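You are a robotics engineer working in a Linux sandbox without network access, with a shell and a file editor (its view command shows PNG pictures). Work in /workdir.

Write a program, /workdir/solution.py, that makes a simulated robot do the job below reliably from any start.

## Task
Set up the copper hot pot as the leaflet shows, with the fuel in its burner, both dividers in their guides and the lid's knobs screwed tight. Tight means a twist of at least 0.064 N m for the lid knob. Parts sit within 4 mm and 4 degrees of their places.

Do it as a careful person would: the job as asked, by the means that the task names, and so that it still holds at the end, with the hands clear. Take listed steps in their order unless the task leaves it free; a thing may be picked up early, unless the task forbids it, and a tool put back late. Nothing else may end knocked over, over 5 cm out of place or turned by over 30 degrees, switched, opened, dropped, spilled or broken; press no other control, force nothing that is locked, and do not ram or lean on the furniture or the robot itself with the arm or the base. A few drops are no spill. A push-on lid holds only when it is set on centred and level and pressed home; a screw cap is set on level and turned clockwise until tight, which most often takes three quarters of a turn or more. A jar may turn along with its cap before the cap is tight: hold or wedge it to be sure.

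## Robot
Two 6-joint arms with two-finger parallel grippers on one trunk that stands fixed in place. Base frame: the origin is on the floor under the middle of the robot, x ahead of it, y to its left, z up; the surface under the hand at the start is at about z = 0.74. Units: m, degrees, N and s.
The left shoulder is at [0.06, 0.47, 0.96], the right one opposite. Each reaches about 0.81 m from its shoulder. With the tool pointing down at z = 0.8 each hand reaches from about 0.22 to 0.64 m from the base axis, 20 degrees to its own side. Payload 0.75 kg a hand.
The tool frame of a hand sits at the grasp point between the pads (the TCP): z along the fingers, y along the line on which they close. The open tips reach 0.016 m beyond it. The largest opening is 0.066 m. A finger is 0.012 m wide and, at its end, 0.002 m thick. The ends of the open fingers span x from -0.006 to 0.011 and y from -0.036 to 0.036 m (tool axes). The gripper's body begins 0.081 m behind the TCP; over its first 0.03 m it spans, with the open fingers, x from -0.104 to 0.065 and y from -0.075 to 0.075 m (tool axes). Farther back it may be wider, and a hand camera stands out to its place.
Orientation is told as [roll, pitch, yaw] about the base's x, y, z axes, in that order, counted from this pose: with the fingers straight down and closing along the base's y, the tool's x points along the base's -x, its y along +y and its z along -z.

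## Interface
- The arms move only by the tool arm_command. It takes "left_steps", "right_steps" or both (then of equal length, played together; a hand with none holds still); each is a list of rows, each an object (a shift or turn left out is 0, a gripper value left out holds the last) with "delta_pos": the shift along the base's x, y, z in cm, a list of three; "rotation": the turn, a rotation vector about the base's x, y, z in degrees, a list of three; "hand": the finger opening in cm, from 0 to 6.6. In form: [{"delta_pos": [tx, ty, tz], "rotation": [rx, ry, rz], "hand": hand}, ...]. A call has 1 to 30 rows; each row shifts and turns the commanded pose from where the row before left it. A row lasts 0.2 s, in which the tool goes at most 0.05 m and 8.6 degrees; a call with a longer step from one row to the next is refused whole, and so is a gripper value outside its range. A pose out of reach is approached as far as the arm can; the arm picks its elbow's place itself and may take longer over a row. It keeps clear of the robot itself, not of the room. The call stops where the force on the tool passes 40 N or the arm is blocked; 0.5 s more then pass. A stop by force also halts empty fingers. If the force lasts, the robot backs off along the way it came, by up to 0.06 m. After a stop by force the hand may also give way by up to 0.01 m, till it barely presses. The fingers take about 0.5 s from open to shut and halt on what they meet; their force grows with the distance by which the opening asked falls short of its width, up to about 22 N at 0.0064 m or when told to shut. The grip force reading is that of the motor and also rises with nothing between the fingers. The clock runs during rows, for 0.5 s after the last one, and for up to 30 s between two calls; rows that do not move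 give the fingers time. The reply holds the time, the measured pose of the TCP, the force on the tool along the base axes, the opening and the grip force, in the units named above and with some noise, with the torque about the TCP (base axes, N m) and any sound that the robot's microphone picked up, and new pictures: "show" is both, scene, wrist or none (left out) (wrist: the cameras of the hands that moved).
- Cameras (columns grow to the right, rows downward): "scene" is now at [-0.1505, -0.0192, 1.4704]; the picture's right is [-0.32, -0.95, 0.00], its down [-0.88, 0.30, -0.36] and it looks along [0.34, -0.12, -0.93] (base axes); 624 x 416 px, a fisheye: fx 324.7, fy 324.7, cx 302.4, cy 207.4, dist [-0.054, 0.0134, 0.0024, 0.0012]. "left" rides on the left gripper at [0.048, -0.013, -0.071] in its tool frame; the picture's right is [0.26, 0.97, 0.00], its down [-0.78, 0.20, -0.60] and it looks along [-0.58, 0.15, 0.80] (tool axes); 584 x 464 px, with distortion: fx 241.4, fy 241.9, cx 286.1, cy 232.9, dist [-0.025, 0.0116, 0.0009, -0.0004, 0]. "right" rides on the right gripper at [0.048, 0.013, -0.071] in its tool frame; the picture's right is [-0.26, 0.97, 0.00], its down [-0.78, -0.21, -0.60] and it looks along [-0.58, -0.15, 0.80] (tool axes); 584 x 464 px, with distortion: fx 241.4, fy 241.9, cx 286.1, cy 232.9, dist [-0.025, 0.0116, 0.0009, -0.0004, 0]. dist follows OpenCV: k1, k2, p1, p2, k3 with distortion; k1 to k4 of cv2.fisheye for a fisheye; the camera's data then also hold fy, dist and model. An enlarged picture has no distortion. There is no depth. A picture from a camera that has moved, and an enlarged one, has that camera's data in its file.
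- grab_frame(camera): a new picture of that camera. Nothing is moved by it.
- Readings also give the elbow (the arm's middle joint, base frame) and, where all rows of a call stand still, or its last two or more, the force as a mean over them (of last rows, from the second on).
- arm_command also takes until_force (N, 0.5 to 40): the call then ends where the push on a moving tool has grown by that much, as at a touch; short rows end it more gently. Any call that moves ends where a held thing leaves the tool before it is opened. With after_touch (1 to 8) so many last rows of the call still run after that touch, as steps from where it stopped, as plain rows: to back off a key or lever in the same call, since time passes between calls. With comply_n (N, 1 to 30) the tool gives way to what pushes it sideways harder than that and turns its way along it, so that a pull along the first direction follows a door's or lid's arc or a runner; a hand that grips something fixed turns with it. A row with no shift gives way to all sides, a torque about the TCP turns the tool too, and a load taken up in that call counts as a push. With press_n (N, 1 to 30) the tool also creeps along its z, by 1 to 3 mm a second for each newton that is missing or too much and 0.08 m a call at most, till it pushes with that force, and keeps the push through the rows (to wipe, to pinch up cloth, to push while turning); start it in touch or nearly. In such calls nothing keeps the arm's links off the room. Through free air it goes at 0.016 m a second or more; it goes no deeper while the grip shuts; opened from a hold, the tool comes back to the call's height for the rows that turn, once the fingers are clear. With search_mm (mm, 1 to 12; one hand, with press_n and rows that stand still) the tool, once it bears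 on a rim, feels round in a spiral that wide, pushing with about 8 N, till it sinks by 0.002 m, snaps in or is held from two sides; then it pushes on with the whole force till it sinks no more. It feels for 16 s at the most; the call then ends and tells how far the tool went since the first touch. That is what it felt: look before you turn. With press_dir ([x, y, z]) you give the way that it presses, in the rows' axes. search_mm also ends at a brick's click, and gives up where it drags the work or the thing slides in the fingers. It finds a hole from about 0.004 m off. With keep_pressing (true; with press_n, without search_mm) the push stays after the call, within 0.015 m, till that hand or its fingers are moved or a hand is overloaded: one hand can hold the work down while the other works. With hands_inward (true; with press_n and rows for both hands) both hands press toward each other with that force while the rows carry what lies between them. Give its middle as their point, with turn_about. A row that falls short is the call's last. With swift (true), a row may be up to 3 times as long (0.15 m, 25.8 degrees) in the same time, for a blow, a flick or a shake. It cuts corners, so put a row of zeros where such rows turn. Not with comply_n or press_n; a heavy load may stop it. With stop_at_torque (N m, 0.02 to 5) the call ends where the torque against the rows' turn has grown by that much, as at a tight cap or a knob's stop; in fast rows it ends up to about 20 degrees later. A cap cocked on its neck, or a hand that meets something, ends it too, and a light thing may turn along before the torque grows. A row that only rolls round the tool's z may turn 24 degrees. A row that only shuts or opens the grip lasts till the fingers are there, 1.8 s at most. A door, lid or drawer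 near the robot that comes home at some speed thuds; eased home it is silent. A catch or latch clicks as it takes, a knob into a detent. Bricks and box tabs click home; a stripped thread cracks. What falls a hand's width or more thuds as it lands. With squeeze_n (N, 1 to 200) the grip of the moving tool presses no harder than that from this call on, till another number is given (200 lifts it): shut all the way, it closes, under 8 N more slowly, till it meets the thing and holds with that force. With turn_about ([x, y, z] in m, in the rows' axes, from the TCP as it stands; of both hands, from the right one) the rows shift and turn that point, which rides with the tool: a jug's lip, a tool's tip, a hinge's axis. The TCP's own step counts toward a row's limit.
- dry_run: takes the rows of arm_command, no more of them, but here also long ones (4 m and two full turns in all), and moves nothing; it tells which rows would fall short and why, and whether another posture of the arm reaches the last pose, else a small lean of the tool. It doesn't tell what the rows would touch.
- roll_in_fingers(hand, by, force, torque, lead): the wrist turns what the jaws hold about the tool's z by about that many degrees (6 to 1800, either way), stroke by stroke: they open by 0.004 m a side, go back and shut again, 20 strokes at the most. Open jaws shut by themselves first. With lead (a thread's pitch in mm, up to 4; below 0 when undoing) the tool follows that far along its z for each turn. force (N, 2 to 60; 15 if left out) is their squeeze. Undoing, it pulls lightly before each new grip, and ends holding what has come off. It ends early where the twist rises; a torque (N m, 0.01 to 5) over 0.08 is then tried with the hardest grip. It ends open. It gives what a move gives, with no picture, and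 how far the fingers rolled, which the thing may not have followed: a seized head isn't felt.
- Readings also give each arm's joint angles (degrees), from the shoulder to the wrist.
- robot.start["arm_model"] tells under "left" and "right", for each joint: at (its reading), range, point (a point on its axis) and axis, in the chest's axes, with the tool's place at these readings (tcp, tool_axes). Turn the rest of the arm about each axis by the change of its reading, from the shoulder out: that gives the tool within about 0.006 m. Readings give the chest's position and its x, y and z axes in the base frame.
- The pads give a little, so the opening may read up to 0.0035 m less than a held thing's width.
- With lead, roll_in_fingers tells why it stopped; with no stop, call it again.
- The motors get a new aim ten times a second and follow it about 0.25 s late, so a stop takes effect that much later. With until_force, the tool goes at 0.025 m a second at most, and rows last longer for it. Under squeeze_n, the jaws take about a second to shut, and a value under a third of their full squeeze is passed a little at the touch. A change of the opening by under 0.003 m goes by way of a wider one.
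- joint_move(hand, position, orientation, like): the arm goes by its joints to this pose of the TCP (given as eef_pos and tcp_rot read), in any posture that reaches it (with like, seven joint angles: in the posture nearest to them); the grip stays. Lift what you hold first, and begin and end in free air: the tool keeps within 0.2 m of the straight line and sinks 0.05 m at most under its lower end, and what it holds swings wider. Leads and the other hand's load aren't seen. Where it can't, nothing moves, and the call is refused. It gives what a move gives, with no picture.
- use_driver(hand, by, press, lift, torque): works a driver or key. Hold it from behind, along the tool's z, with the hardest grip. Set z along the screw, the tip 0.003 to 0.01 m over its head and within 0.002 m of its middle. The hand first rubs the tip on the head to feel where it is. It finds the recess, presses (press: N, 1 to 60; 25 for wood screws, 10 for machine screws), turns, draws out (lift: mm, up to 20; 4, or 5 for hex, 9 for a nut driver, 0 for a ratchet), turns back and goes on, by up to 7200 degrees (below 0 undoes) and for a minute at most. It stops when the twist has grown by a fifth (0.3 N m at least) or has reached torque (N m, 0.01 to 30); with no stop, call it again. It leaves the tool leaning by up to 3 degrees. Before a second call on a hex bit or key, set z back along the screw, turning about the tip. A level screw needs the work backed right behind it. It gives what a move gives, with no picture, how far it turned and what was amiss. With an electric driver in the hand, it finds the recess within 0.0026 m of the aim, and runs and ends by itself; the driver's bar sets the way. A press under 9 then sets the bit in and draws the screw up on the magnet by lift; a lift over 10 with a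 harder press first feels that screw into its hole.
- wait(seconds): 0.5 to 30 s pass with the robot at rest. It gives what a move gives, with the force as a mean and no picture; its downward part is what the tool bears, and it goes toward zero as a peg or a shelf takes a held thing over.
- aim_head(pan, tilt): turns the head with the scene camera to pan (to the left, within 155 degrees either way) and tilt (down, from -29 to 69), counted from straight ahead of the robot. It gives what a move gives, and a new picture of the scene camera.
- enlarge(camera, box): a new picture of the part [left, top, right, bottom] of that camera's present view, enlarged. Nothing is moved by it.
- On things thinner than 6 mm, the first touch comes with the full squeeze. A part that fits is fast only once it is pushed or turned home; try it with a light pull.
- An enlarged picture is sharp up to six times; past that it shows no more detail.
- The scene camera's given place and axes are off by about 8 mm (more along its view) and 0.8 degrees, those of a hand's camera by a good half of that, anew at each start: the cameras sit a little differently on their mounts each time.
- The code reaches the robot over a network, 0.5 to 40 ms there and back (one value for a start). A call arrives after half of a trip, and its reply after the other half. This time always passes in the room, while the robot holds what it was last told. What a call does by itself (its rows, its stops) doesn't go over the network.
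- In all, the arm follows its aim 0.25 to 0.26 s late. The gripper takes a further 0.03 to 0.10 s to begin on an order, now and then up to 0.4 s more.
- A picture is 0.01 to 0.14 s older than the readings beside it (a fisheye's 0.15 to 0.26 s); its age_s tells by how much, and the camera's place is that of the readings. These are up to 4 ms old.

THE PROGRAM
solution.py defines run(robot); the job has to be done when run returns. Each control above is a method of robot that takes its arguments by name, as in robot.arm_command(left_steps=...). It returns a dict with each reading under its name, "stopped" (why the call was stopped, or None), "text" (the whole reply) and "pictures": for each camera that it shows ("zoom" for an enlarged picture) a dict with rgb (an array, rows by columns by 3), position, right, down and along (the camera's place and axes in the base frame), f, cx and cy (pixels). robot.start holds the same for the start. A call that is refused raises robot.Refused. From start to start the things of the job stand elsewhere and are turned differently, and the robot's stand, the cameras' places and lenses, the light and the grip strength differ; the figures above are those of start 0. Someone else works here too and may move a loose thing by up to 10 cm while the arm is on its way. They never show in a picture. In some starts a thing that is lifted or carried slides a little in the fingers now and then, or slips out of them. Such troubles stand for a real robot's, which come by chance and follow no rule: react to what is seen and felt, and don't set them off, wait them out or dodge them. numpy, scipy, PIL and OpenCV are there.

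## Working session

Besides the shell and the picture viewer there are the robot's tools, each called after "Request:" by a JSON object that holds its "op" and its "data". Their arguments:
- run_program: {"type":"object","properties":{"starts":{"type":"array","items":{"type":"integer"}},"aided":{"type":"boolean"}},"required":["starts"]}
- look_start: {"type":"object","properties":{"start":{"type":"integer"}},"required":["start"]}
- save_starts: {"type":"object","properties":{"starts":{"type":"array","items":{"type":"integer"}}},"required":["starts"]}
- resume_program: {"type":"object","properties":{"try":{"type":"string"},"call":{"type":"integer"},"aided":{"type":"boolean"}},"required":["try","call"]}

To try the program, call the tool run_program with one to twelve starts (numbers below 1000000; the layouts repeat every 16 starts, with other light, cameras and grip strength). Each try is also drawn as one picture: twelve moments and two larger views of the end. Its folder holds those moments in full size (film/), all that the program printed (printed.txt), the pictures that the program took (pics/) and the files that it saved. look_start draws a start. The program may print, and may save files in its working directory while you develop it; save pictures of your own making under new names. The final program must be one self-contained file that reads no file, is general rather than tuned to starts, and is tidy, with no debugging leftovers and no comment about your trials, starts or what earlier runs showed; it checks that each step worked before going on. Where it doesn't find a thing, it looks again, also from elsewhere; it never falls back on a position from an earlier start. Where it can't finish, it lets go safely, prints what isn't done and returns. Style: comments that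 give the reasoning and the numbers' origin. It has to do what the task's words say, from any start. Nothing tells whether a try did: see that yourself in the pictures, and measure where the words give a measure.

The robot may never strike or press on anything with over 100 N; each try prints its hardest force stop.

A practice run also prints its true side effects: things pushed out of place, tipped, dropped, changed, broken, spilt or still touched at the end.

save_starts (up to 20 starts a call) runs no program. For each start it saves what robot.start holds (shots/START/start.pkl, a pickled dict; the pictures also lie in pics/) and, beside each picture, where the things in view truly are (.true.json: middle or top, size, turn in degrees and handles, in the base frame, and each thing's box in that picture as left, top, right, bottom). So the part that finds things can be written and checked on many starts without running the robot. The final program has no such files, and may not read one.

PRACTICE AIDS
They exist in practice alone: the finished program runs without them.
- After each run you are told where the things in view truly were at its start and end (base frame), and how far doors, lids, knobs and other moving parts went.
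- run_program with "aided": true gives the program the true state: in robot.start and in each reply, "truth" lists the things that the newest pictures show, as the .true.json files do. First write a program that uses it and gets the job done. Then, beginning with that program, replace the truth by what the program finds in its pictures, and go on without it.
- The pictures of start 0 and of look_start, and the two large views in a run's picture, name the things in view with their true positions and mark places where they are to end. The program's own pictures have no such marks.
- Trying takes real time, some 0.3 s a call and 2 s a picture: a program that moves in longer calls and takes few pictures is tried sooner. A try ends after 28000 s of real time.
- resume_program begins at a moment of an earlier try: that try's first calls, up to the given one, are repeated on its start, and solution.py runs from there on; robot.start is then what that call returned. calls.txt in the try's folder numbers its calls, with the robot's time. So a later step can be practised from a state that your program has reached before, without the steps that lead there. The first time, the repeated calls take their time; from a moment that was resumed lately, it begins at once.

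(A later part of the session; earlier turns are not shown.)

```bash
cd /workdir; cat src/50_table.py
```

```text
# ---------------------------------------------------------------- the map of the table

AREA = np.array([[0.14, -0.70], [0.92, 0.76]])    # corners of what the arms reach, and a bit more
# At its true pose 0.5 to 0.9 of a part's outline lies on edges; at a wrong one 0.05 to 0.4.
GONE, SEEN, SURE = 0.28, 0.46, 0.62
CELL = 0.06    # within a square this wide, a part looks much the same


def cells_over(low, high, cell):
    return [np.array([x, y, TABLE]) for x in np.arange(low[0] + cell / 2, high[0], cell)
            for y in np.arange(low[1] + cell / 2, high[1], cell)]


class Table:
    """Where everything is. The head stays still, so its camera ties the map together;
    each picture from a hand tells where that hand truly is among the things."""

    def __init__(self, robot, arms):
        self.robot, self.arms = robot, arms
        self.parts = [Part(kind, np.eye(4)) for kind in LEAFLET_ORDER]
        for part in self.parts:
            part.lost = True
        self.trays, self.furniture, self.edge = [], [PLATE], None
        robot.aim_head(pan=0, tilt=52)    # this puts the whole table in the middle of the picture
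        picture = robot.grab_frame(camera="scene")["pictures"]["scene"]
        self.head = Body(told_pose(picture))
        self.wide_view = View(picture, self.head, np.eye(4))

    def part(self, kind):
        return next(p for p in self.parts if p.kind is kind)

    @property
    def known(self):
        return [p for p in self.parts if not p.lost]

    @property
    def stack(self):
        return [p for p in self.parts if p.seated]

    @property
    def racks(self):
        return [thing for thing in self.furniture if thing.kind is RACK]

    @property
    def screens(self):
        """Everything that can hide something else."""
        return [body for arm in self.arms for body in [arm.hand] + arm.limbs] + self.known + self.furniture

    def obstacles(self, but=None):
        return [b for b in self.known + self.furniture + self.trays if b is not but]

    def into_trays(self, place):
        """How far a place lies inside a tray's outline; negative outside."""
        return max((TRAY_HALF - np.abs(apply(inverse(t.T), place)[:2])).min() for t in self.trays) if self.trays else -1

    def into_table(self, place):
        return cv2.pointPolygonTest(self.edge, (float(place[0]), float(place[1])), True)

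    def floor_at(self, place):
        return np.array([place[0], place[1], TABLE + TRAY_FLOOR * (self.into_trays(place) > 0)])

    # -- the head's camera

    def zoom(self, middle, size):
        corner = np.clip(np.round(middle - size / 2), 0, self.wide_view.size - size).astype(int)
        box = [*corner.tolist(), *(corner + size).tolist()]
        picture = self.robot.enlarge(camera="scene", box=box)["pictures"]["zoom"]
        return View(picture, self.head, inverse(told_pose(self.wide_view.picture)) @ told_pose(picture))

    def close_up(self, point):
        return self.zoom(self.wide_view.project(point), 104)

    def finder(self, low, high):
        """Photograph an area in tiles of 124 pixels, which are enlarged five times."""
        pixels = self.wide_view.project(np.array(cells_over(low, high, 0.02)))
        first, last = pixels.min(0) - 5, pixels.max(0) + 5
        counts = np.ceil((last - first) / 118).astype(int)
        tiles = [self.zoom(first + (last - first) * (np.array(index) + 0.5) / counts, 124)
                 for index in np.ndindex(*counts)]
        return Finder(overhead(tiles, low, high))

    def find_furniture(self, finder):
        """The table's edge; and the trays, the rack and the leaflet, which all face the robot."""
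        marble = finder.patches("marble", lambda points: ~PLATE.hides(points - [8 * MM, 0, 0], self.head.at))
        self.edge = cv2.convexHull(marble[:, :2].astype(np.float32))
        self.trays, self.furniture = [], [PLATE]
        turns = [rot_z(a * DEG) for a in range(-21, 22, 3)]
        for tray in finder.guesses(TRAY, turns, cells_over(*AREA, 0.2), 0.2, 10 * MM, 30):
            if len(self.trays) < 2 and all(length(tray.at - other.at) > 0.3 for other in self.trays):
                if finder.refine(tray, [], (14, 8, 4, 2), tilt=0.1) > 0.15:
                    self.trays.append(tray)
        on_trays = [self.floor_at(c) for c in cells_over(*AREA, 0.07) if self.into_trays(c) > 0]
        # The leaflet is full of lines, so it is looked for only beside the near corners of its white.
        paper = finder.patches("paper", lambda points: (points[:, 0] > 0.5) & (points[:, 1] > marble[:, 1].min() + 0.05))
        by_paper = [paper[(paper @ [-1, side, 0]).argmax()] - [0, side * 0.21, 0] for side in (-1, 1) if len(paper)]
        for kind, cells, cell in ((LEAFLET, by_paper, 0.07), (RACK, on_trays, 0.09)):
            fits = [(finder.refine(guess, [], (8, 4, 2), tilt=0.1), guess)
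                    for guess in finder.guesses(kind, turns, cells, cell, 3 * MM)]
            self.furniture += [Part(kind, thing.T) for match, thing in sorted(fits, key=lambda f: -f[0])[:1]
                               if match > 0.25]

    def candidates(self, finder, kind, cells):
        """Fitted poses of a kind of part standing upright, each with how well it fits."""
        if kind is DIVIDER:    # their mirror-like faces show less well than others
            slots = [Part(kind, rack.T @ slot) for rack in self.racks for slot in RACK_SLOTS]
            return [(finder.refine(guess, self.screens, colour=False) + 0.1, guess) for guess in slots]
        fits = []
        for guess in finder.guesses(kind, [np.eye(3)], [self.floor_at(cell) for cell in cells], CELL, count=8):
            if all(length(guess.centre - other.centre) > 4 * MM for _, other in fits):
                guess.T = pose(self.floor_at(guess.centre))
                if kind in (POT, LID):
                    finder.refine(guess, self.screens, (6, 4, 2))
                    finder.turn_to_fit(guess)
                fits.append((finder.refine(guess, self.screens, (5, 3, 2, 1.5)), guess))
        return fits

    def fallen_candidates(self, finder, kind, cells):
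        """Fitted poses of a kind of part lying any way, on the table or on other things.
        One picture tells no depth, so each guess is slid along its line of sight till it lands."""
        relief, fits = Relief(self.obstacles()), []
        places = [self.floor_at(cell) for cell in cells]
        for cell in cells:
            spots = np.array(cells_over(cell - CELL / 2, cell + CELL / 2, CELL / 6))
            rise = np.percentile(relief.grown[relief.cells(spots), 0], 70) - TABLE
            places += [cell + rise * UP] * bool(rise > 35 * MM)
        for guess in finder.guesses(kind, stances(kind), places, CELL, 2.5 * MM, count=20):
            ray = unit(guess.centre - finder.view.T[:3, 3])
            poses = [shifted(guess.T, far * ray) for far in np.arange(-0.06, 0.06, 1.5 * MM)]
            sunk = np.array([relief.lifts(apply(T, kind.skin))[0] > relief.CELL for T in poses])
            for landing in np.nonzero(sunk[1:] & ~sunk[:-1])[0]:
                part = Part(kind, poses[landing])
                if kind in (POT, LID):
                    finder.refine(part, self.screens, (6, 4, 2), tilt=5)
                    finder.turn_to_fit(part)
                fits.append((finder.refine(part, self.screens, (5, 3, 2, 1.5), tilt=5) - 0.05, part))
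        return fits

    def is_clear(self, guess):
        return all(overlap(guess, other) < 5 * MM and length(guess.centre - other.centre) > 10 * MM
                   for other in self.known)

    def recognise(self, finder):
        """Look for the lost parts, standing upright; the large ones first, since their
        rings and holes look like the small ones."""
        for large in (True, False):
            kinds = dict.fromkeys(p.kind for p in self.parts if p.lost and (p.kind.radius > 0.05) == large)
            fits = [fit for kind in kinds for fit in self.candidates(finder, kind, cells_over(*AREA, CELL))]
            for match, guess in sorted(fits, key=lambda fit: -fit[0]):
                part = next((p for p in self.parts if p.lost and p.kind is guess.kind), None)
                if part and match > SEEN and self.is_clear(guess):
                    part.put(guess.T)
                    part.lost = False

    def whereabouts(self, finder, kind, cells):
        """The few poses in these cells at which a lost part may be; first the one that explains most edges."""
        fits = [fit for fit in self.candidates(finder, kind, cells) if self.is_clear(fit[1])]
        if all(match < SURE for match, _ in fits):
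            fits += self.fallen_candidates(finder, kind, cells)
        best = []
        for match, guess in sorted(fits, key=lambda fit: (GONE - fit[0]) * len(Outline(finder.view, fit[1]))):
            if match > GONE + 0.08 and all(length(guess.at - other.at) > 8 * MM for other in best):
                best.append(guess)
        return [guess.T for guess in best[:3]]

    def level_head(self, view):
        """Correct the told pose of the head's camera: the parts stand level on a known height."""
        beliefs = [Belief(self.head, spread((1, 1, 12), (1.5, 1.5, 0.1)))]
        for part in self.known:
            T = resting(part.kind, rot_z(yaw_of(part.T)), self.floor_at(part.at))
            beliefs.append(Belief(part, spread((50, 50, 0.5), (0.5, 0.5, 3)), T))
        fit_poses([(view, p) for p in self.known], beliefs, self.screens, (4, 3, 2, 1.5, 1))
        for part in self.known:
            part.anchor = part.T

    def survey(self):
        """Make the map, in two rounds, since the first only serves to level the camera."""
        finder = self.finder(*AREA)
        for _ in range(2):
            for part in self.parts:
                part.lost = True
            self.find_furniture(finder)
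            self.recognise(finder)
            if self.known:
                self.level_head(finder.view)
        for arm in self.arms:
            arm.wall = self.edge[:, 0, 1].max()

    def is_missing(self, part, view, least):
        """Whether a part should be in plain view, and yet less than this share of it shows."""
        outline = Outline(view, part, self.screens, gap=2)
        return len(outline) > 0.4 * len(Outline(view, part, gap=2, border=-999)) + 8 and outline.match() < least

    def follow_stack(self, view):
        """What is built so far sways within its clearances, and the pot turns easily on its stand.
        The large parts are measured; the small and the hidden ones go along with them."""
        moves = {None: np.eye(4)}
        for part in self.stack:
            before = part.anchor
            part.put(moves.get(part.kind.on, moves[None]) @ before)
            if part.kind.radius > 0.07 and self.is_missing(part, view, SURE + 0.08):
                self.locate_loose(part, [view], may_lean=False)
                shown = self.shown(part, [view]) > SEEN
                part.put(shifted(part.anchor, shown * (part.at - part.anchor[:3, 3]) * [1, 1, 0]))
            if part.kind is POT:
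                fittings = Body(part.T, part.solids[1:], part.middle, part.span)
                outline = Outline(view, fittings, self.screens, gap=2)
                if len(outline) > 40 and outline.match() < SEEN:
                    fittings.T = likely_poses([outline], [part.T @ pose(0, rot_z(a * DEG / 4)) for a in range(-60, 61)])[0]
                    if self.shown(fittings, [view]) > max(outline.match(), GONE):
                        part.put(fittings.T)
            moves[part.kind] = part.T @ inverse(before)

    def update(self):
        """Check the map against new pictures, since things get pushed and someone may move them.
        What is built so far is followed as one piece; a loose part that does not show becomes doubtful."""
        wide = View(self.robot.grab_frame(camera="scene")["pictures"]["scene"], self.head, np.eye(4))
        top = [part for part in self.stack if part.kind.radius > 0.05][-1:]
        gone = [part for part in self.known if (part in top or not part.seated)
                and self.is_missing(part, wide, SEEN - 0.06) and self.is_missing(part, self.close_up(part.centre), GONE + 0.04)]
        for part in gone:
            part.doubtful = not part.seated
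            if part.seated:
                finder = self.finder(*AREA)
                outlines = outlines_of([(finder.view, p) for p in self.stack], self.stack)
                columns, rows = likely_shifts(outlines, 0.11 / finder.pixel, 1)[0]
                for p in self.stack:
                    p.T = shifted(p.anchor, -finder.pixel * np.array([rows, columns, 0]))
                found = self.shown(part, [finder.view]) > GONE + 0.04
                for p in self.stack:
                    p.put(p.T if found else p.anchor)
                self.follow_stack(finder.view)

    # -- the hands' cameras

    def locate_hand(self, arm, view, marks):
        """Set the hand's pose so that its picture shows the marks where the map has them.
        Tells the covariance, or None where too little is in sight."""
        hand, doubt = arm.hand, arm.doubt()
        belief, root = Belief(hand, doubt), np.linalg.cholesky(doubt)
        outlines = outlines_of([(view, mark) for mark in marks], self.screens, 7)
        if not outlines:
            return None
        pairs = [(view, o.body) for o in outlines]
        points = np.vstack([apply(o.body.T, o.points) for o in outlines])
        middle, slopes = view.project(points).mean(0), []
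        for twist in root.T:
            hand.T = nudged(belief.T, 0.01 * twist)
            slopes.append((view.project(points).mean(0) - middle) / 0.01)
        reach = min(3.5 * np.linalg.norm(slopes, 2), 70)
        best = (4.0, belief.T, None)
        for offset in likely_shifts(outlines, reach, 3 if reach < 35 else 5):
            hand.T = nudged(belief.T, root @ (offset @ np.linalg.pinv(slopes)))
            covariance = fit_poses(pairs, [belief], self.screens, (7, 5, 3, 2, 1.2)[2 * (reach < 35):])[hand]
            outlines = outlines_of(pairs, self.screens)
            best = max(best, (evidence(outlines) - length(belief.misses()) ** 2 / 2, hand.T, covariance),
                       key=lambda b: b[0])
            if best[0] > 25 and matched(outlines) > SURE:
                break
        hand.T = best[1]
        return best[2]

    def refit(self, views, beliefs, guesses):
        """Fit the part of the first belief: where it is expected, and unless that fits well, at the
        likeliest of the guesses too. Keeps the best fit, and tells how well it matches."""
        own, part = beliefs[0], beliefs[0].body
        pairs, expected = [(view, part) for view in views], own.T
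        first = {belief.body: belief.body.T for belief in beliefs}

        def starts():
            yield expected, (2, 1.4, 1)
            yield expected, (6, 4, 2.5, 1.5, 1)
            for body, T in first.items():
                body.T = T
            outlines = outlines_of(pairs, self.screens)
            for T in likely_poses(outlines, guesses()) if outlines else ():
                yield expected @ inverse(first[part]) @ T, (3, 2, 1.4, 1)

        best = (-np.inf,)
        for tries, (own.T, slacks) in enumerate(starts()):
            for body, T in first.items():
                body.T = T
            part.T = own.expected
            fit_poses(pairs, beliefs, self.screens, slacks)
            outlines = outlines_of(pairs, self.screens)
            score = evidence(outlines) - min(tries, 2) - sum(length(b.misses()) ** 2 / 2 for b in beliefs)
            if score > best[0] and (not tries or matched(outlines) > SEEN):
                best = score, matched(outlines), {body: body.T for body in first}
            if all(outline.match() > SURE for outline in outlines):
                break
        for body, T in best[2].items():
            body.T = T
        return best[1]

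    def locate_held(self, arm, views, doubt):
        """A part may slide along the pads or pivot between them."""
        part, hand = arm.held, arm.hand
        part.T = hand.T @ arm.hold
        pivot = hand.T @ pose(TIP)
        frame, offset = shifted(pivot, -part.at), inverse(pivot) @ part.T

        def slides():
            return [pivot @ pose([x * MM, 0, z * MM], rot_y(a * DEG)) @ offset
                    for x in range(-8, 9, 2) for z in range(-6, 13, 2) for a in range(-21, 22, 3)]

        beliefs = [Belief(part, spread((2.5, 0.5, 2.5), (1.5, 4, 1.5), frame), parent=hand), Belief(hand, doubt)]
        if self.refit(views, beliefs, slides) < GONE:
            hand.T = beliefs[1].T
            part.T = hand.T @ arm.hold
        return Belief(part, spread((1.5, 0.4, 1.5), (1, 2, 1), frame), parent=hand)

    def locate_loose(self, part, views, may_lean):
        """A part may have been nudged. One just set down may also have caught on a rim, and one
        that only the head has seen may be nearer or farther."""
        T, kind = part.T, part.kind
        starts = [T @ pose(0, rot_z(a * DEG)) for a in ((0,) if kind.is_round else (0, -4, 4, -8, 8))]
        if may_lean:
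            starts += [shifted(T, 7 * MM * UP)] + [nudged(T, np.r_[0, 0, rise, turn[:3, 0] * rise / kind.radius])
                                                   for rise in (2 * MM, 4 * MM) for turn in TURNS[::4]]

        def nudges():
            poses = [shifted(start, [x * MM, y * MM, 0]) for start in starts
                     for x in range(-14, 15, 2) for y in range(-14, 15, 2)]
            ray = unit(T[:3, 3] - self.head.at)
            return poses + [shifted(T, far * MM * ray) for far in range(-30, 31, 2) if may_lean]

        lean = 2 if tilt_of(T) < 5 * DEG else 5
        doubt = spread(3, (lean, lean, 4)) if may_lean else spread((3, 3, 0.4), (0.4, 0.4, 4))
        self.refit(views, [Belief(part, doubt)], nudges)
        return Belief(part, doubt)

    def locate_turns(self, views):
        """Screwing drags the lid round on the pot. The pot's turn shows in its handles, the lid's in its knobs."""
        pot, lid = self.part(POT), self.part(LID)
        fit_poses([(view, pot) for view in views], [Belief(pot, spread(0.7, (0.2, 0.2, 2)))], self.screens)
        pot.put(pose(pot.anchor[:3, 3], rot_z(yaw_of(pot.T))))
        knobs = [part for part in self.stack if part.kind is KNOB]
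        for knob in knobs:
            ring = [pose(lid.at + rot_z(a * DEG) @ (knob.at - lid.at), knob.T[:3, :3]) for a in range(-60, 61)]
            self.refit(views, [Belief(knob, spread((2, 2, 1), 0.4))], ring.copy)
            knob.put(knob.T)
        across = apply(inverse(lid.T), knobs[0].at) - apply(inverse(lid.T), (knobs + [lid])[1].at)
        lid.put(lid.T @ pose(0, rot_z(wrapped(np.arctan2(-across[0], across[1]), np.pi))))

    def sits_at(self, part, seat, views):
        """Whether a part, just fitted freely to the views, is at its seat, or fits them about as well
        when it is held level and at the seat's height."""
        def is_near():
            off = twist_between(seat, part.T)
            return length(off[:2]) < 4 * MM and abs(off[2]) + part.kind.radius * length(off[3:5]) < 3 * MM

        pairs, free = [(view, part) for view in views], part.T
        plainly = is_near() and self.shown(part, views) > SEEN
        needed = max(0.6 * evidence(outlines_of(pairs, self.screens)), 2)
        part.T = shifted(seat, plainly * (part.at - seat[:3, 3]) * [0.5, 0.5, 0])
        fit_poses(pairs, [Belief(part, spread((1, 1, 0.1), (0.1, 0.1, 2)), seat)], self.screens, (4, 2.5, 1.5, 1))
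        if not is_near() or evidence(outlines_of(pairs, self.screens)) < needed:
            part.T = free
        return plainly or part.T is not free

    def look(self, arm, target=None, with_head=False, doubtful=False):
        """Measure the hand, what it holds and the parts near it against each other.
        The target is searched for round its place on the map; if `doubtful`, also raised or leaning."""
        views = [arm.view()]
        if with_head:
            views.append(self.close_up((2 * target.centre + (arm.held or target).centre) / 3))
            self.follow_stack(views[1])
        free = [arm.held] * bool(arm.held) + [target] * bool(doubtful)
        marks = [p for p in self.known + self.racks if p not in free and length(p.at - arm.hand.at) < 0.4]
        beliefs = [Belief(arm.hand, arm.doubt())]
        located = self.locate_hand(arm, views[0], marks)
        if arm.held:
            doubt = arm.doubt() if located is None else located + spread(0.5, 0.1)
            beliefs.append(self.locate_held(arm, views, doubt))
        if doubtful:
            beliefs.append(self.locate_loose(target, views, may_lean=True))
        elif target and not target.seated and self.shown(target, views) < SURE:
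            self.locate_loose(target, views, may_lean=False)
            if length(target.at - target.anchor[:3, 3]) > 2.5 * MM:
                target.put(target.T)
        pairs = [(o.view, o.body) for o in outlines_of(itertools.product(views, marks), self.screens)
                 if evidence([o]) > 1.5 + 0.03 * len(o) or (o.body is target and not target.seated)]
        seen = dict.fromkeys(body for _, body in pairs)
        for part in marks:
            if part in seen:
                sway = 0.8 if part.seated else 1.2
                beliefs.append(Belief(part, spread((sway, sway, 0.4), (0.4, 0.4, 1.5)), part.anchor))
            elif part.seated:
                part.T = part.anchor
        pairs += itertools.product(views, free)
        covariance = fit_poses(pairs, beliefs, self.screens, (2, 1.4, 1))[arm.hand]
        if arm.held:
            arm.hold = inverse(arm.hand.T) @ arm.held.T
        if located is not None or (with_head and arm.held):
            arm.learn(covariance)
        arm.note(arm.reply)
        return views

    def shown(self, part, views):
        """How well the best of the views shows a part where the map has it."""
        return max((o.match() for o in outlines_of([(v, part) for v in views], self.screens) if len(o) > 15), default=0)

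    def make_sure(self, part, views):
        """In the hand's shadow a part may not show; then the head's camera is asked."""
        if self.shown(part, views) < GONE + 0.08 and self.shown(part, [self.close_up(part.centre)]) < SEEN:
            part.doubtful = True
            raise Trouble(f"the {part.kind.name} is not where it was")
```

```bash
cd /workdir; cat src/70_handling.py
```

```text
# ---------------------------------------------------------------- picking and placing

STROKE = 70 * DEG    # the fingers have this much room to turn a knob beside the chimney


class Goal:
    """A pose for a part: on the table, or riding on the part `parent`.
    depth, play and drop are as for a Kind."""

    def __init__(self, T, parent=None, free=True, depth=0.0, play=6 * MM, drop=0.0):
        self.parent, self.depth, self.play, self.drop = parent, depth, play, drop
        self.free = free    # the part may be turned any way about its axis
        self.local = inverse(parent.T) @ T if parent else T

    @property
    def T(self):
        return self.parent.T @ self.local if self.parent else self.local


def way_out(part, tool):
    """The direction in which open fingers slide off a part, and how far it is till they are clear."""
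    out = unit(UP - tool[:3, 1] * tool[2, 1])
    return out, ((apply(part.T, part.kind.skin) - apply(tool, TIP)) @ out).max()


class Hands:
    """The arms at work. Every approach is made in stages, with a look after each."""

    def __init__(self, table):
        self.table, self.arms = table, table.arms

    def go(self, arm, goal, opening=None):
        """Take the hand to `goal`, or to as low over it as is safe, and set the fingers there."""
        poses = route(arm, self.table, goal, max(arm.opening, opening or 0))
        arm.glide(*poses, step=(26 if arm.held else 40) * MM, opening=opening)

    def rest(self, but=None):
        for arm in self.arms:
            if arm is not but and not arm.is_resting:
                self.go(arm, arm.true_pose(arm.rest))
                if not arm.aim_is_exact:
                    arm.jump(arm.rest)

    def travel(self, arm, goal, opening=None):
        self.rest(but=arm)
        self.go(arm, goal, opening)

    def calibrate(self, arm):
        """Look at the table from five postures, to learn the errors of the arm's readings."""
        for x, y, z, yaw, tilt in ((0.30, 0.40, 0.96, -10, -10), (0.36, 0.30, 0.94, -70, -10),
                                   (0.33, 0.10, 0.92, -10, 0), (0.38, 0.04, 0.92, -50, 20),
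                                   (0.38, 0.20, 0.94, 50, 0)):
            self.travel(arm, tool_pose([x, y * arm.sign, z], yaw * arm.sign * DEG, tilt * DEG))
            self.table.look(arm)
        if len(arm.sightings) < 3:
            raise Trouble(f"the {arm.side} hand's camera does not recognise the table")

    def inspect(self, part, doubtful=True):
        """Look at a part with a hand's camera and the head's together."""
        arm, T = viewpoint(self.arms, self.table, part)
        self.travel(arm, T, WIDE_OPEN)
        return self.table.look(arm, part, with_head=True, doubtful=doubtful)

    def reach_round(self, arm, part, grasp):
        """Bring the open fingers round a part."""
        table = self.table
        out, top = way_out(part, part.T @ grasp)

        def over(height):
            return shifted(part.T @ grasp, height * out)

        self.travel(arm, over(top + 35 * MM), part.kind.opening)
        table.make_sure(part, table.look(arm, part))
        arm.glide(over(top + 7 * MM))
        table.make_sure(part, table.look(arm, part))
        arm.settle(over(top + 6 * MM), across=1, up=3, turn=1.5)
        arm.glide(over(1.5 * MM), step=4 * MM)
        table.look(arm, part)
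        arm.settle(over(0), across=0.7, up=0.9, turn=0.8)
        if length(apply(arm.hand.T, TIP) - apply(over(0), TIP)) > 3.5 * MM:
            raise Trouble(f"the fingers do not get round the {part.kind.name}")

    def take_hold(self, arm, part, grasp):
        kind = part.kind
        part.doubtful = True    # until it has been set down and looked at
        self.reach_round(arm, part, grasp)
        arm.grip(0, squeeze_n=200)
        if abs(arm.opening - kind.width) > min(3 * MM, 0.6 * kind.width):
            arm.grip(kind.opening)
            raise Trouble(f"the fingers missed the {kind.name}")
        hold = inverse(arm.hand.T) @ part.T
        arm.held, arm.hold = part, shifted(hold, -apply(hold @ grasp, TIP) * [0, 1, 0])    # the pads centre it
        part.seated = False

    def holds(self, arm):
        return arm.opening > 0.4 * arm.held.kind.width

    def check_hold(self, arm):
        if not self.holds(arm):
            raise Trouble(f"the {arm.held.kind.name} has slipped out of the fingers")

    def pick(self, arm, part, grasp):
        self.take_hold(arm, part, grasp)
        arm.load, arm.picked_at = part.kind.weight, arm.hand.T
        arm.glide(shifted(arm.hand.T, 20 * MM * UP), step=4 * MM)
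        self.check_hold(arm)
        self.table.look(arm)

    def let_go(self, arm):
        """Take the strain off the arm, open the fingers and draw them up past the part."""
        part = arm.held
        arm.held, arm.load = None, 0.0
        arm.relax()
        arm.grip(part.kind.opening)
        out, top = way_out(part, arm.hand.T)
        arm.glide(shifted(arm.hand.T, (top + 15 * MM) * out), step=5 * MM)

    def touch_down(self, arm, T):
        """Lower the hand to T, and on in steps of 3 mm (about 3 N) till it no longer follows."""
        for beyond in (1.5, 4.5, 7.5):
            before = arm.hand.at[2]
            arm.glide(shifted(T, -beyond * MM * UP), step=2.5 * MM, touching=True)
            behind = (arm.hand.at[2] - T[2, 3]) / MM + beyond
            if behind > 6 or (behind > 2.5 and before - arm.hand.at[2] < 1.2 * MM):
                break

    def best_turn(self, arm, relief, goal):
        """The easiest turn in which the held part can be set down at a goal, or None."""
        turns = TURNS if goal.free else TURNS[::12]
        T = shifted(goal.T, (goal.drop + 2 * MM) * UP)
        prices = [effort(arm, relief, arm.held.kind, T @ turn, inverse(arm.hold), GIVE / 2) for turn in turns]
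        return turns[int(np.argmin(prices))] if min(prices) < np.inf else None

    def lower(self, arm, goal):
        """Carry the held part to a goal and lower it in; the fingers keep their hold."""
        part, table = arm.held, self.table
        kind, depth, play = part.kind, goal.depth, goal.play
        turn = self.best_turn(arm, Relief(table.obstacles(but=part)), goal)
        if turn is None:
            raise Trouble(f"the {kind.name} cannot be set down as it is held")

        def over(height, aside=0.0):
            return shifted(goal.T @ pose([0, aside, 0]) @ turn @ inverse(arm.hold), height * UP)

        def look():
            self.check_hold(arm)
            table.look(arm, goal.parent, with_head=goal.parent is not None)

        def line_up(height, aside=0.0):
            arm.glide(over(height, aside), step=5 * MM)
            for _ in range(4):
                look()
                miss = twist_between(part.T, over(height, aside) @ arm.hold)
                if length(miss[:2]) < play / 3 and length(miss[3:5 if goal.free else 6]) < 1.3 * DEG:
                    break
                arm.settle(over(height, aside), play / 4 / MM, up=1.5, turn=0.8, point=arm.hold[:3, 3], pulses=8)

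        self.travel(arm, over(depth + 15 * MM))
        look()
        if kind is LID and goal.parent:    # its collar passes the chimney's bead from 42 to 23 mm up
            line_up(47 * MM)
            line_up(33 * MM)
        for aside in (0, 0, 0.7 * play, -0.7 * play):
            line_up(depth + 3.5 * MM, aside)
            entered = max(depth - 8 * MM, goal.drop)
            if entered > 5 * MM:    # a deep seat is tried with its first stretch
                arm.glide(over(entered, aside), step=2 * MM, touching=True)
            else:
                self.touch_down(arm, over(0, aside))
            look()
            if part.at[2] - goal.T[2, 3] < depth - 3.5 * MM or not depth:
                break
        else:
            raise Trouble(f"the {kind.name} does not go in")
        if entered > 5 * MM and not goal.drop:
            self.touch_down(arm, over(0, aside))

    def place(self, arm, goal):
        part = arm.held
        self.lower(arm, goal)
        self.let_go(arm)
        upright = aligned(part.T, UP, goal.T[:3, 2])
        part.put(shifted(upright, (goal.T[2, 3] - part.at[2]) * UP))

    def put_back(self, arm):
        """Set a part down where it was taken from, however it now hangs in the fingers."""
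        part = arm.held
        was, now = (apply(T, part.kind.skin)[:, 2].min() for T in (part.anchor, arm.picked_at @ arm.hold))
        T = shifted(arm.picked_at, max(was - now, 0) * UP)
        self.travel(arm, shifted(T, 15 * MM * UP))
        arm.glide(shifted(T, 5 * MM * UP), step=5 * MM)
        self.touch_down(arm, T)
        self.let_go(arm)

    def drag(self, arm, part, grasp, shift):
        """Pull a heavy part over the table. The soft arm trails, so it is sent on by as much."""
        self.take_hold(arm, part, grasp)
        end, lead = shifted(arm.hand.T, shift), 0.0
        try:
            for _ in range(4):
                arm.glide(shifted(end, min(lead, 25 * MM) * unit(shift)), step=4 * MM, touching=True)
                behind = (end[:3, 3] - arm.hand.at) @ unit(shift)
                if behind < 3 * MM:
                    break
                lead += 0.7 * behind
        finally:
            part.put(pose(self.table.floor_at(part.at), rot_z(yaw_of(part.T))))
            self.let_go(arm)

    # -- the knobs

    def reach_knob(self, knob):
        """Bring a hand round a knob on its stud, with the wrist's axis on the knob's and the
        fingers closing past the chimney, not toward it."""
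        out = knob.at - self.table.part(LID).at
        knob.put(pose(knob.at, rot_z(np.arctan2(out[1], out[0]))))
        relief = Relief(self.table.obstacles(but=knob))
        # The tips go 7 mm over the lid, so that the wide part of the pads meets the knob's head.
        ways = [turn @ pose((7 * MM + TIP[2]) * UP, FINGERS_DOWN) for turn in TURNS[::12]]

        def price(arm, way):
            ends = [knob.T @ way @ pose(0, rot_z(side * STROKE / 2)) for side in (-1, 1)]
            blocked = relief.lifts(arm_skin(arm, knob.T @ way))[0] > 0
            return np.inf if blocked else sum(arm.strain(T, GIVE / 2) for T in ends)

        arm, grasp = min(itertools.product(self.arms, ways), key=lambda option: price(*option))
        if price(arm, grasp) == np.inf:
            raise Trouble("no hand can get at the lid knob from above")
        self.reach_round(arm, knob, grasp)
        return arm

    def leave_knob(self, arm):
        arm.grip(KNOB.opening)
        arm.glide(shifted(arm.hand.T, 30 * MM * UP), step=5 * MM)

    def screw(self, knob):
        """Turn a knob clockwise, stroke by stroke.

        It runs down in three turns under a light grip, which leaves the lid in peace; the wrist's
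        own friction is learnt meanwhile. Then the full grip is used: it slips at about 0.15 N m, which
        is tight and does the thread no harm. That drags the lid round, so it ends as soon as it is felt.
        """
        arm = self.reach_knob(knob)
        middle, roll = arm.aim, np.eye(6)[5]

        def stroke(squeeze, angles):
            arm.play([middle + angles[0] * roll])
            arm.grip(0, rows=1, squeeze_n=squeeze)
            twists = []
            for angle in angles[1:]:
                arm.play([middle + angle * roll])
                twists.append(-np.dot(arm.reply[arm.side + "_torque"], arm.hand.T[:3, 2]) - friction)
                if len(twists) > 2 and np.mean(twists[-3:]) > 1.8 * TIGHT:
                    break
            missed = abs(arm.opening - KNOB.width) > 3 * MM
            arm.grip(KNOB.width + 7 * MM, rows=1)
            if missed:
                knob.doubtful = True
                raise Trouble("the fingers came off the lid knob")
            return np.mean(twists[-3:])

        arm.grip(KNOB.width + 7 * MM, rows=1)
        friction, count, knob.threaded = 0.0, 6 if knob.threaded else 16, True
        friction = np.mean([stroke(4, [-STROKE / 2, STROKE / 2]) for _ in range(count)][:13])
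        tight = any(stroke(22, np.arange(-14, 29, 7) * DEG) > 1.3 * TIGHT for _ in range(20))
        arm.play([middle])
        self.leave_knob(arm)
        if not tight:
            knob.doubtful = True
            raise Trouble("the lid knob does not get tight")

    def push_knob(self, knob, turn):
        """Turn the lid by one of its knobs. The hand turns along and grips too lightly to undo it."""
        arm = self.reach_knob(knob)
        arm.grip(0, squeeze_n=5)
        end = turn @ arm.hand.T
        arm.glide(end, step=MM, touching=True)
        arm.settle(end, across=0.5, up=3, turn=2, pulses=6)
        arm.relax()
        self.leave_knob(arm)
```

```bash
cd /workdir; cat src/80_job.py
```

```text
# ---------------------------------------------------------------- the job

PATIENCE = 8    # so many failures with one part, and the job is given up


class Job:
    def __init__(self, table, hands):
        self.table, self.hands, self.arms = table, hands, table.arms
        self.base, self.site = table.part(BASE), table.part(BASE).at
        self.lid_is_square = False

    # -- where things go

    def choose_site(self):
        """Where to build. Upright fingers reach 0.55 m from the shoulder, and the left hand needs
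        them for the far divider and knob; the right hand reaches 0.62 m with little lean.
        The base is pulled no farther than that calls for."""
        table, start, best = self.table, self.base.at, (np.inf, self.base.at)
        least = min(-table.into_trays(start) - MM, BASE.radius + 6 * MM)
        for site in [start] + cells_over(start[:2] - [0.33, 0.15], start[:2] + [0.06, 0.15], 6 * MM):
            left, right = (length((site - arm.shoulder)[:2]) for arm in self.arms)
            price = (length(site - start) / 0.1 + 0.3 * (site is not start)
                     + (max(left - 0.495, 0) / 0.01) ** 2 + (max(right - 0.59, 0) / 0.04) ** 2
                     + (max(BASE.radius + 6 * MM - table.into_table(site), 0) / 0.008) ** 2)
            if price < best[0] and all(-table.into_trays(p) >= least for p in np.linspace(start, site, 12)):
                best = min(best, (price + 0.5 * len(self.in_the_way(site)), site), key=lambda b: b[0])
        return best[1]

    def from_track(self, place, site):
        """How far a place is from the base's way to the site."""
        return length((np.linspace(self.base.at, site, 30) - place)[:, :2]).min() - BASE.radius

    def in_the_way(self, site):
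        ahead = unit(site - self.base.at)
        return [p for p in self.table.known if p is not self.base and (p.centre - self.base.at)[:2] @ ahead[:2] > 0
                and self.from_track(p.centre, site) < p.kind.radius + 8 * MM]

    def seats(self, kind, parent):
        """The places of a kind of part on the part under it."""
        if kind is POT:    # turned so that dividers and knobs are equally far for the left arm
            axes = rot_z(self.arms[0].bearing(parent.at) - 45 * DEG - yaw_of(parent.T))
            return [parent.T @ pose(kind.seat, axes)]
        return [parent.T @ turn @ pose(kind.seat) for turn in TURNS[::24 // LEAFLET_ORDER.count(kind)]]

    def scene_when_due(self, part):
        """The part that this one goes on, and all else that will stand about when its turn comes."""
        earlier = LEAFLET_ORDER[:LEAFLET_ORDER.index(part.kind)]
        stack = {BASE: self.base if self.base.seated else Part(BASE, pose(self.site))}
        for kind in earlier[1:]:
            real = self.table.part(kind)
            stack[kind] = real if real.seated else Part(kind, self.seats(kind, stack[kind.on])[0])
        others = [b for b in self.table.obstacles(but=part) if b.kind not in earlier]
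        return stack[part.kind.on], Relief(others + list(stack.values()))

    def free_seat(self, part, parent):
        """Of two seats the farther comes first, while the way to it is open."""
        taken = [p.at for p in self.table.known if p.kind is part.kind and p.seated and p is not part]
        free = [T for T in self.seats(part.kind, parent) if all(length(T[:3, 3] - at) > 0.03 for at in taken)]
        T = max(free, key=lambda T: T[0, 3] + (length(T[:3, 3] - part.at) < 0.02))
        kind = part.kind
        return Goal(T, parent, kind.is_round, kind.depth, kind.play, kind.drop)

    def free_spots(self, part, relief):
        """Flat, open places on the table and trays, clear of the base's way; handy ones first."""
        table, kind, spots = self.table, part.kind, []
        if kind is DIVIDER:    # it stands only in its rack
            for rack, slot in itertools.product(table.racks, RACK_SLOTS):
                if all(p is part or length(p.at - (rack.T @ slot)[:3, 3]) > 20 * MM for p in table.known):
                    yield Goal(rack.T @ slot, rack, free=False, depth=RACK.height, play=kind.play)
            return

        def price(place):
            reach = min(length((place - arm.shoulder)[:2]) for arm in self.arms)
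            return (length((place - part.at)[:2]) + 2 * max(reach - 0.48, 0) + 2 * max(0.33 - reach, 0)
                    + 3 * max(0.18 - length(place - self.site), 0) * (kind not in (CUP, FUEL, RING)))

        for place in sorted(cells_over(*AREA, 0.02), key=price):
            if (table.into_table(place) > kind.radius + 25 * MM
                    and self.from_track(place, self.site) > kind.radius + 20 * MM
                    and all(length(place - spot) > 45 * MM for spot in spots)
                    and relief.lifts(kind.skin + table.floor_at(place))[2] < 11 * MM):
                spots.append(place)
                yield Goal(pose(table.floor_at(place)))

    # -- how they get there

    def plan(self, part, must_move=False):
        """The next move of a part: (price of its whole way, arm, grasp, goal). The goal is its
        seat, or a stop on the way where it can be taken up again, by either hand, more easily."""
        kind, ways = part.kind, grasps(part.kind)
        parent, later = self.scene_when_due(part)

        def rate(relief, T):
            """After a failure the prices are shaken up, so that another way gets its turn."""
            prices = efforts(self.arms, relief, kind, T, ways)
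            return prices + part.failures * np.random.default_rng(part.failures).random(prices.shape) / 2

        def best(picks, targets):
            price, (arm, way, turn), goal = min(((*best_move(kind, picks, places, goal.free), goal)
                                                 for goal, places in targets), key=lambda move: move[0])
            return price, self.arms[arm], TURNS[turn] @ ways[way], goal

        seat = self.free_seat(part, parent)
        targets = [(seat, rate(later, shifted(seat.T, (kind.drop + MM) * UP)))]
        if kind is KNOB:    # only upright fingers can screw it on; leaning ones can leave it on the lid
            targets[0][1][:, 1:] = np.inf
            for turn in TURNS[3::6]:
                stop = Goal(parent.T @ turn @ pose(KNOB.seat), parent)
                there = rate(later, stop.T)
                targets.append((stop, there + best(there, targets[:1])[0] + 1))
        move = best(rate(later, part.T), targets)
        if must_move or move[0] > min(places.min() for _, places in targets) + EASY:
            now, tried = Relief(self.table.obstacles(but=part)), 0
            picks = rate(now, part.T)
            move = (np.inf,) + move[1:] if must_move else move
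            for stop in self.free_spots(part, now) if picks.min() < np.inf else ():
                onward = best(rate(later, stop.T), targets)[0] + 2 + 3 * length(stop.T[:3, 3] - part.at)
                move = min(move, best(picks, [(stop, rate(now, stop.T) + onward)]), key=lambda m: m[0])
                tried += 1
                if tried >= (8 if move[0] < np.inf else 40):
                    break
        if move[0] == np.inf:
            raise Trouble(f"no hand can get the {kind.name} to its place")
        return move

    def move(self, part, price, arm, grasp, goal):
        self.hands.pick(arm, part, grasp)
        self.hands.place(arm, goal)

    def pull_base(self):
        """Pull the base one stretch toward the site, by the leading point of its outer ring;
        held anywhere else it swivels."""
        base, ways = self.base, grasps(BASE)
        relief, shift = Relief(self.table.obstacles(but=base)), (self.site - base.at) * [1, 1, 0]
        base.T = base.anchor = pose(base.at, rot_z(np.arctan2(shift[1], shift[0]) - 90 * DEG))
        pulls = []
        for stretch in (0.11, 0.07, 0.04):
            pull = shift / np.ceil(length(shift) / stretch)
            for arm, way, turn in itertools.product(self.arms, ways, (0, 1, -1)):
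                price = max(effort(arm, relief, BASE, shifted(base.T, s * pull) @ TURNS[turn], way)
                            for s in np.linspace(0, 1, 6))
                pulls.append((price + abs(turn) - 20 * length(pull), arm, TURNS[turn] @ way, pull))
        price, arm, grasp, pull = min(pulls, key=lambda p: p[0])
        if price == np.inf:
            raise Trouble("no hand can pull the base within reach")
        self.hands.drag(arm, base, grasp, pull)

    # -- checking

    def check(self, part):
        """Take a close look at a part, and note whether it is in its place. It is lost unless
        both cameras show it.

        Each seat leaves 1 mm of clearance all round, so a part is either well within 4 mm and
        4 degrees, or it has caught on a rim and stands 5 mm or more too high on one side.
        """
        kind, table = part.kind, self.table
        part.doubtful = False
        if part.threaded:
            return self.lid_twist()
        part.seated = part.lost = False
        try:
            views = self.hands.inspect(part)
        except Trouble:
            part.lost = True
            raise
        if kind.on and table.part(kind.on).seated:
            seat = min(self.seats(kind, table.part(kind.on)), key=lambda T: length(T[:3, 3] - part.at))
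            turn = yaw_of(part.T) - yaw_of(seat)
            turn -= wrapped(turn, np.pi) * (kind is DIVIDER)
            seat = seat @ pose(2.4 * MM * UP * (kind is KNOB), rot_z(turn))    # a knob's thread holds it up
            if length(seat[:3, 3] - part.at) < 25 * MM and (kind is not LID or abs(wrapped(turn, np.pi)) < 6 * DEG):
                part.seated = table.sits_at(part, seat, views)
        outlines = outlines_of([(view, part) for view in views], table.screens)
        floor = table.floor_at(part.at)
        if part.seated:
            part.T = pose([*part.at[:2], seat[2, 3]], rot_z(yaw_of(part.T)))
        elif matched(outlines) < SEEN - 0.04 or any(len(o) > 25 and o.match() < GONE for o in outlines):
            part.lost = True
        elif abs(part.at[2] - floor[2]) + kind.radius * tilt_of(part.T) < 2.5 * MM and kind is not DIVIDER:
            part.T = pose(floor, rot_z(yaw_of(part.T)))
        part.put(part.T)

    def lid_twist(self):
        """Measure by how much the lid is turned against the pot."""
        table, lid = self.table, self.table.part(LID)
        views = self.hands.inspect(lid, doubtful=False)
        table.locate_turns(views)
        for knob in table.stack:
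            if knob.kind is KNOB and not knob.tight and table.shown(knob, views) < GONE + 0.04:
                knob.seated, knob.threaded, knob.lost = False, False, True
        return wrapped(yaw_of(lid.T) - yaw_of(table.part(POT).T), np.pi)

    def square_lid(self):
        """Turn the lid till its knobs stand at right angles to the pot's handles, as in the leaflet."""
        lid, knobs = self.table.part(LID), [p for p in self.table.parts if p.kind is KNOB]
        for allowed in (1.2, 1.5, 2, 2.5, 3):
            twist = self.lid_twist()
            if abs(twist) < allowed * DEG:
                self.lid_is_square = True
                return
            back = lid.T @ pose(0, rot_z(-twist)) @ inverse(lid.T)
            knob = min(knobs, key=lambda k: length(k.at - self.arms[0].shoulder))
            self.hands.push_knob(knob, back)
            for part in knobs + [lid]:
                part.put(back @ part.T)
        raise Trouble("the lid stays turned against the pot")

    # -- when something has gone wrong

    def lookouts(self, last):
        """Pictures to search and the cells to search in them: the head's, in widening rings round
        the place `last`; then the hands', which also see behind things."""
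        self.hands.rest()
        cells = sorted((c for c in cells_over(*AREA, CELL) if self.table.into_table(c) > -CELL),
                       key=lambda cell: length(cell - last))
        finder = self.table.finder(*AREA)
        for ring in np.split(np.array(cells), [14, 50, 120]):
            yield finder, ring
        del finder
        while cells:
            spot = Part(BASE, pose(cells[0] + 60 * MM * UP))
            near = [cell for cell in cells if length(cell - cells[0]) < 0.14]
            cells = [cell for cell in cells if length(cell - cells[0]) >= 0.14]
            if min(length((spot.at - arm.shoulder)[:2]) for arm in self.arms) < 0.7:
                arm, T = viewpoint(self.arms, self.table, spot)
                self.hands.travel(arm, T, WIDE_OPEN)
                yield Finder(overhead(self.table.look(arm), spot.at[:2] - 0.25, spot.at[:2] + 0.25)), near

    def search(self, part):
        """Find a part that has been moved or has fallen, maybe right into its place."""
        table, kind, last = self.table, part.kind, part.T
        if kind.on and table.part(kind.on).seated:
            seat = self.free_seat(part, table.part(kind.on)).T
            if length((seat - last)[:2, 3]) < 25 * MM:
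                part.put(pose(seat[:3, 3], rot_z(yaw_of(last))))
                self.check(part)
        for finder, cells in self.lookouts(last[:3, 3]) if part.lost else ():
            finder.overlook(table.known + table.racks, table.screens)
            for T in table.whereabouts(finder, kind, cells):
                part.put(T)
                self.check(part)
                if not part.lost:
                    return
        if part.lost:
            part.put(last)
            part.failures += PATIENCE // 2
            raise Trouble(f"the {kind.name} is nowhere to be seen")

    def empty_hand(self, arm):
        """Set down whatever the hand still holds, and take it out of the way."""
        hands, part = self.hands, arm.held
        if part and hands.holds(arm):
            relief = Relief(self.table.obstacles(but=part))
            goals = itertools.islice(self.free_spots(part, relief), 12)
            goal = next((g for g in goals if hands.best_turn(arm, relief, g) is not None), None)
            with contextlib.suppress(Trouble):
                if goal:
                    hands.place(arm, goal)
        if arm.held and hands.holds(arm):
            with contextlib.suppress(Trouble):
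                hands.put_back(arm)
        if arm.held:
            hands.let_go(arm)
            hands.rest()
            part.doubtful, part.lost = False, True

    def clear_hands(self):
        for arm in self.arms:
            self.empty_hand(arm)
        self.hands.rest()

    # -- the order of the work

    def step(self, part):
        """Do the next thing that leads to this part being in its place."""
        if part is self.base:
            self.site = self.choose_site()
            if length((self.site - part.at)[:2]) < 8 * MM:
                part.seated = True
            elif blockers := self.in_the_way(self.site):
                self.move(blockers[0], *self.plan(blockers[0], must_move=True))
            else:
                self.pull_base()
        elif part.seated:
            self.hands.screw(part)
            part.tight = True
            part.put(shifted(part.T, (self.table.part(LID).at[2] + KNOB.seat[2] - part.at[2]) * UP))
            if not all(p.tight for p in self.table.parts if p.kind is KNOB):
                self.lid_twist()
        elif part.kind is PIPE and not self.lid_is_square:
            self.square_lid()
        else:
            if part.kind is STAND:    # from here on the hot pot is tall: clear away what it would shut in
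                for late in self.table.known:
                    if late.kind in (KNOB, PIPE, CAP):
                        move = self.plan(late)
                        if not move[-1].parent:
                            return self.move(late, *move)
            self.move(part, *self.plan(part))

    def work(self):
        """Go through the leaflet. Whatever was touched is checked before the next step, and the map
        is kept up to date; after any trouble the hands are emptied first."""
        parts, troubled, stale = self.table.parts, False, True
        while due := next((p for p in parts if not p.done), None):
            try:
                if troubled:
                    self.clear_hands()
                    troubled = False
                elif doubtful := next((p for p in parts if p.doubtful), None):
                    self.check(doubtful)
                elif stale:
                    self.table.update()
                    stale = False
                elif lost := next((p for p in parts if p.lost and (p is due or not p.failures)), None):
                    self.search(lost)
                else:
                    due.steps, stale = due.steps + 1, True
                    self.step(due)
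            except Trouble as trouble:
                print(f"Trouble: {trouble}.")
                troubled = stale = True
                due.failures += 1
                due.doubtful = not due.lost
            if due.failures > PATIENCE or due.steps > 2 * PATIENCE:
                break
        for _ in range(2):
            with contextlib.suppress(Trouble):
                self.clear_hands()
        return [part for part in parts if not part.done]


def prepare(robot):
    arms = [Arm(robot, side) for side in ("left", "right")]
    for arm in arms:
        arm.jump(arm.rest)
    table = Table(robot, arms)
    table.survey()
    hands = Hands(table)
    for arm in arms[::-1]:
        hands.calibrate(arm)
    return Job(table, hands)


def run(robot):
    try:
        left_over = [part.kind for part in prepare(robot).work()]
    except Trouble as trouble:
        print(f"Trouble: {trouble}.")
        left_over = LEAFLET_ORDER
    if left_over:
        print("Not done:", ", ".join(kind.name for kind in left_over))
    else:
        print("The hot pot is set up.")
```

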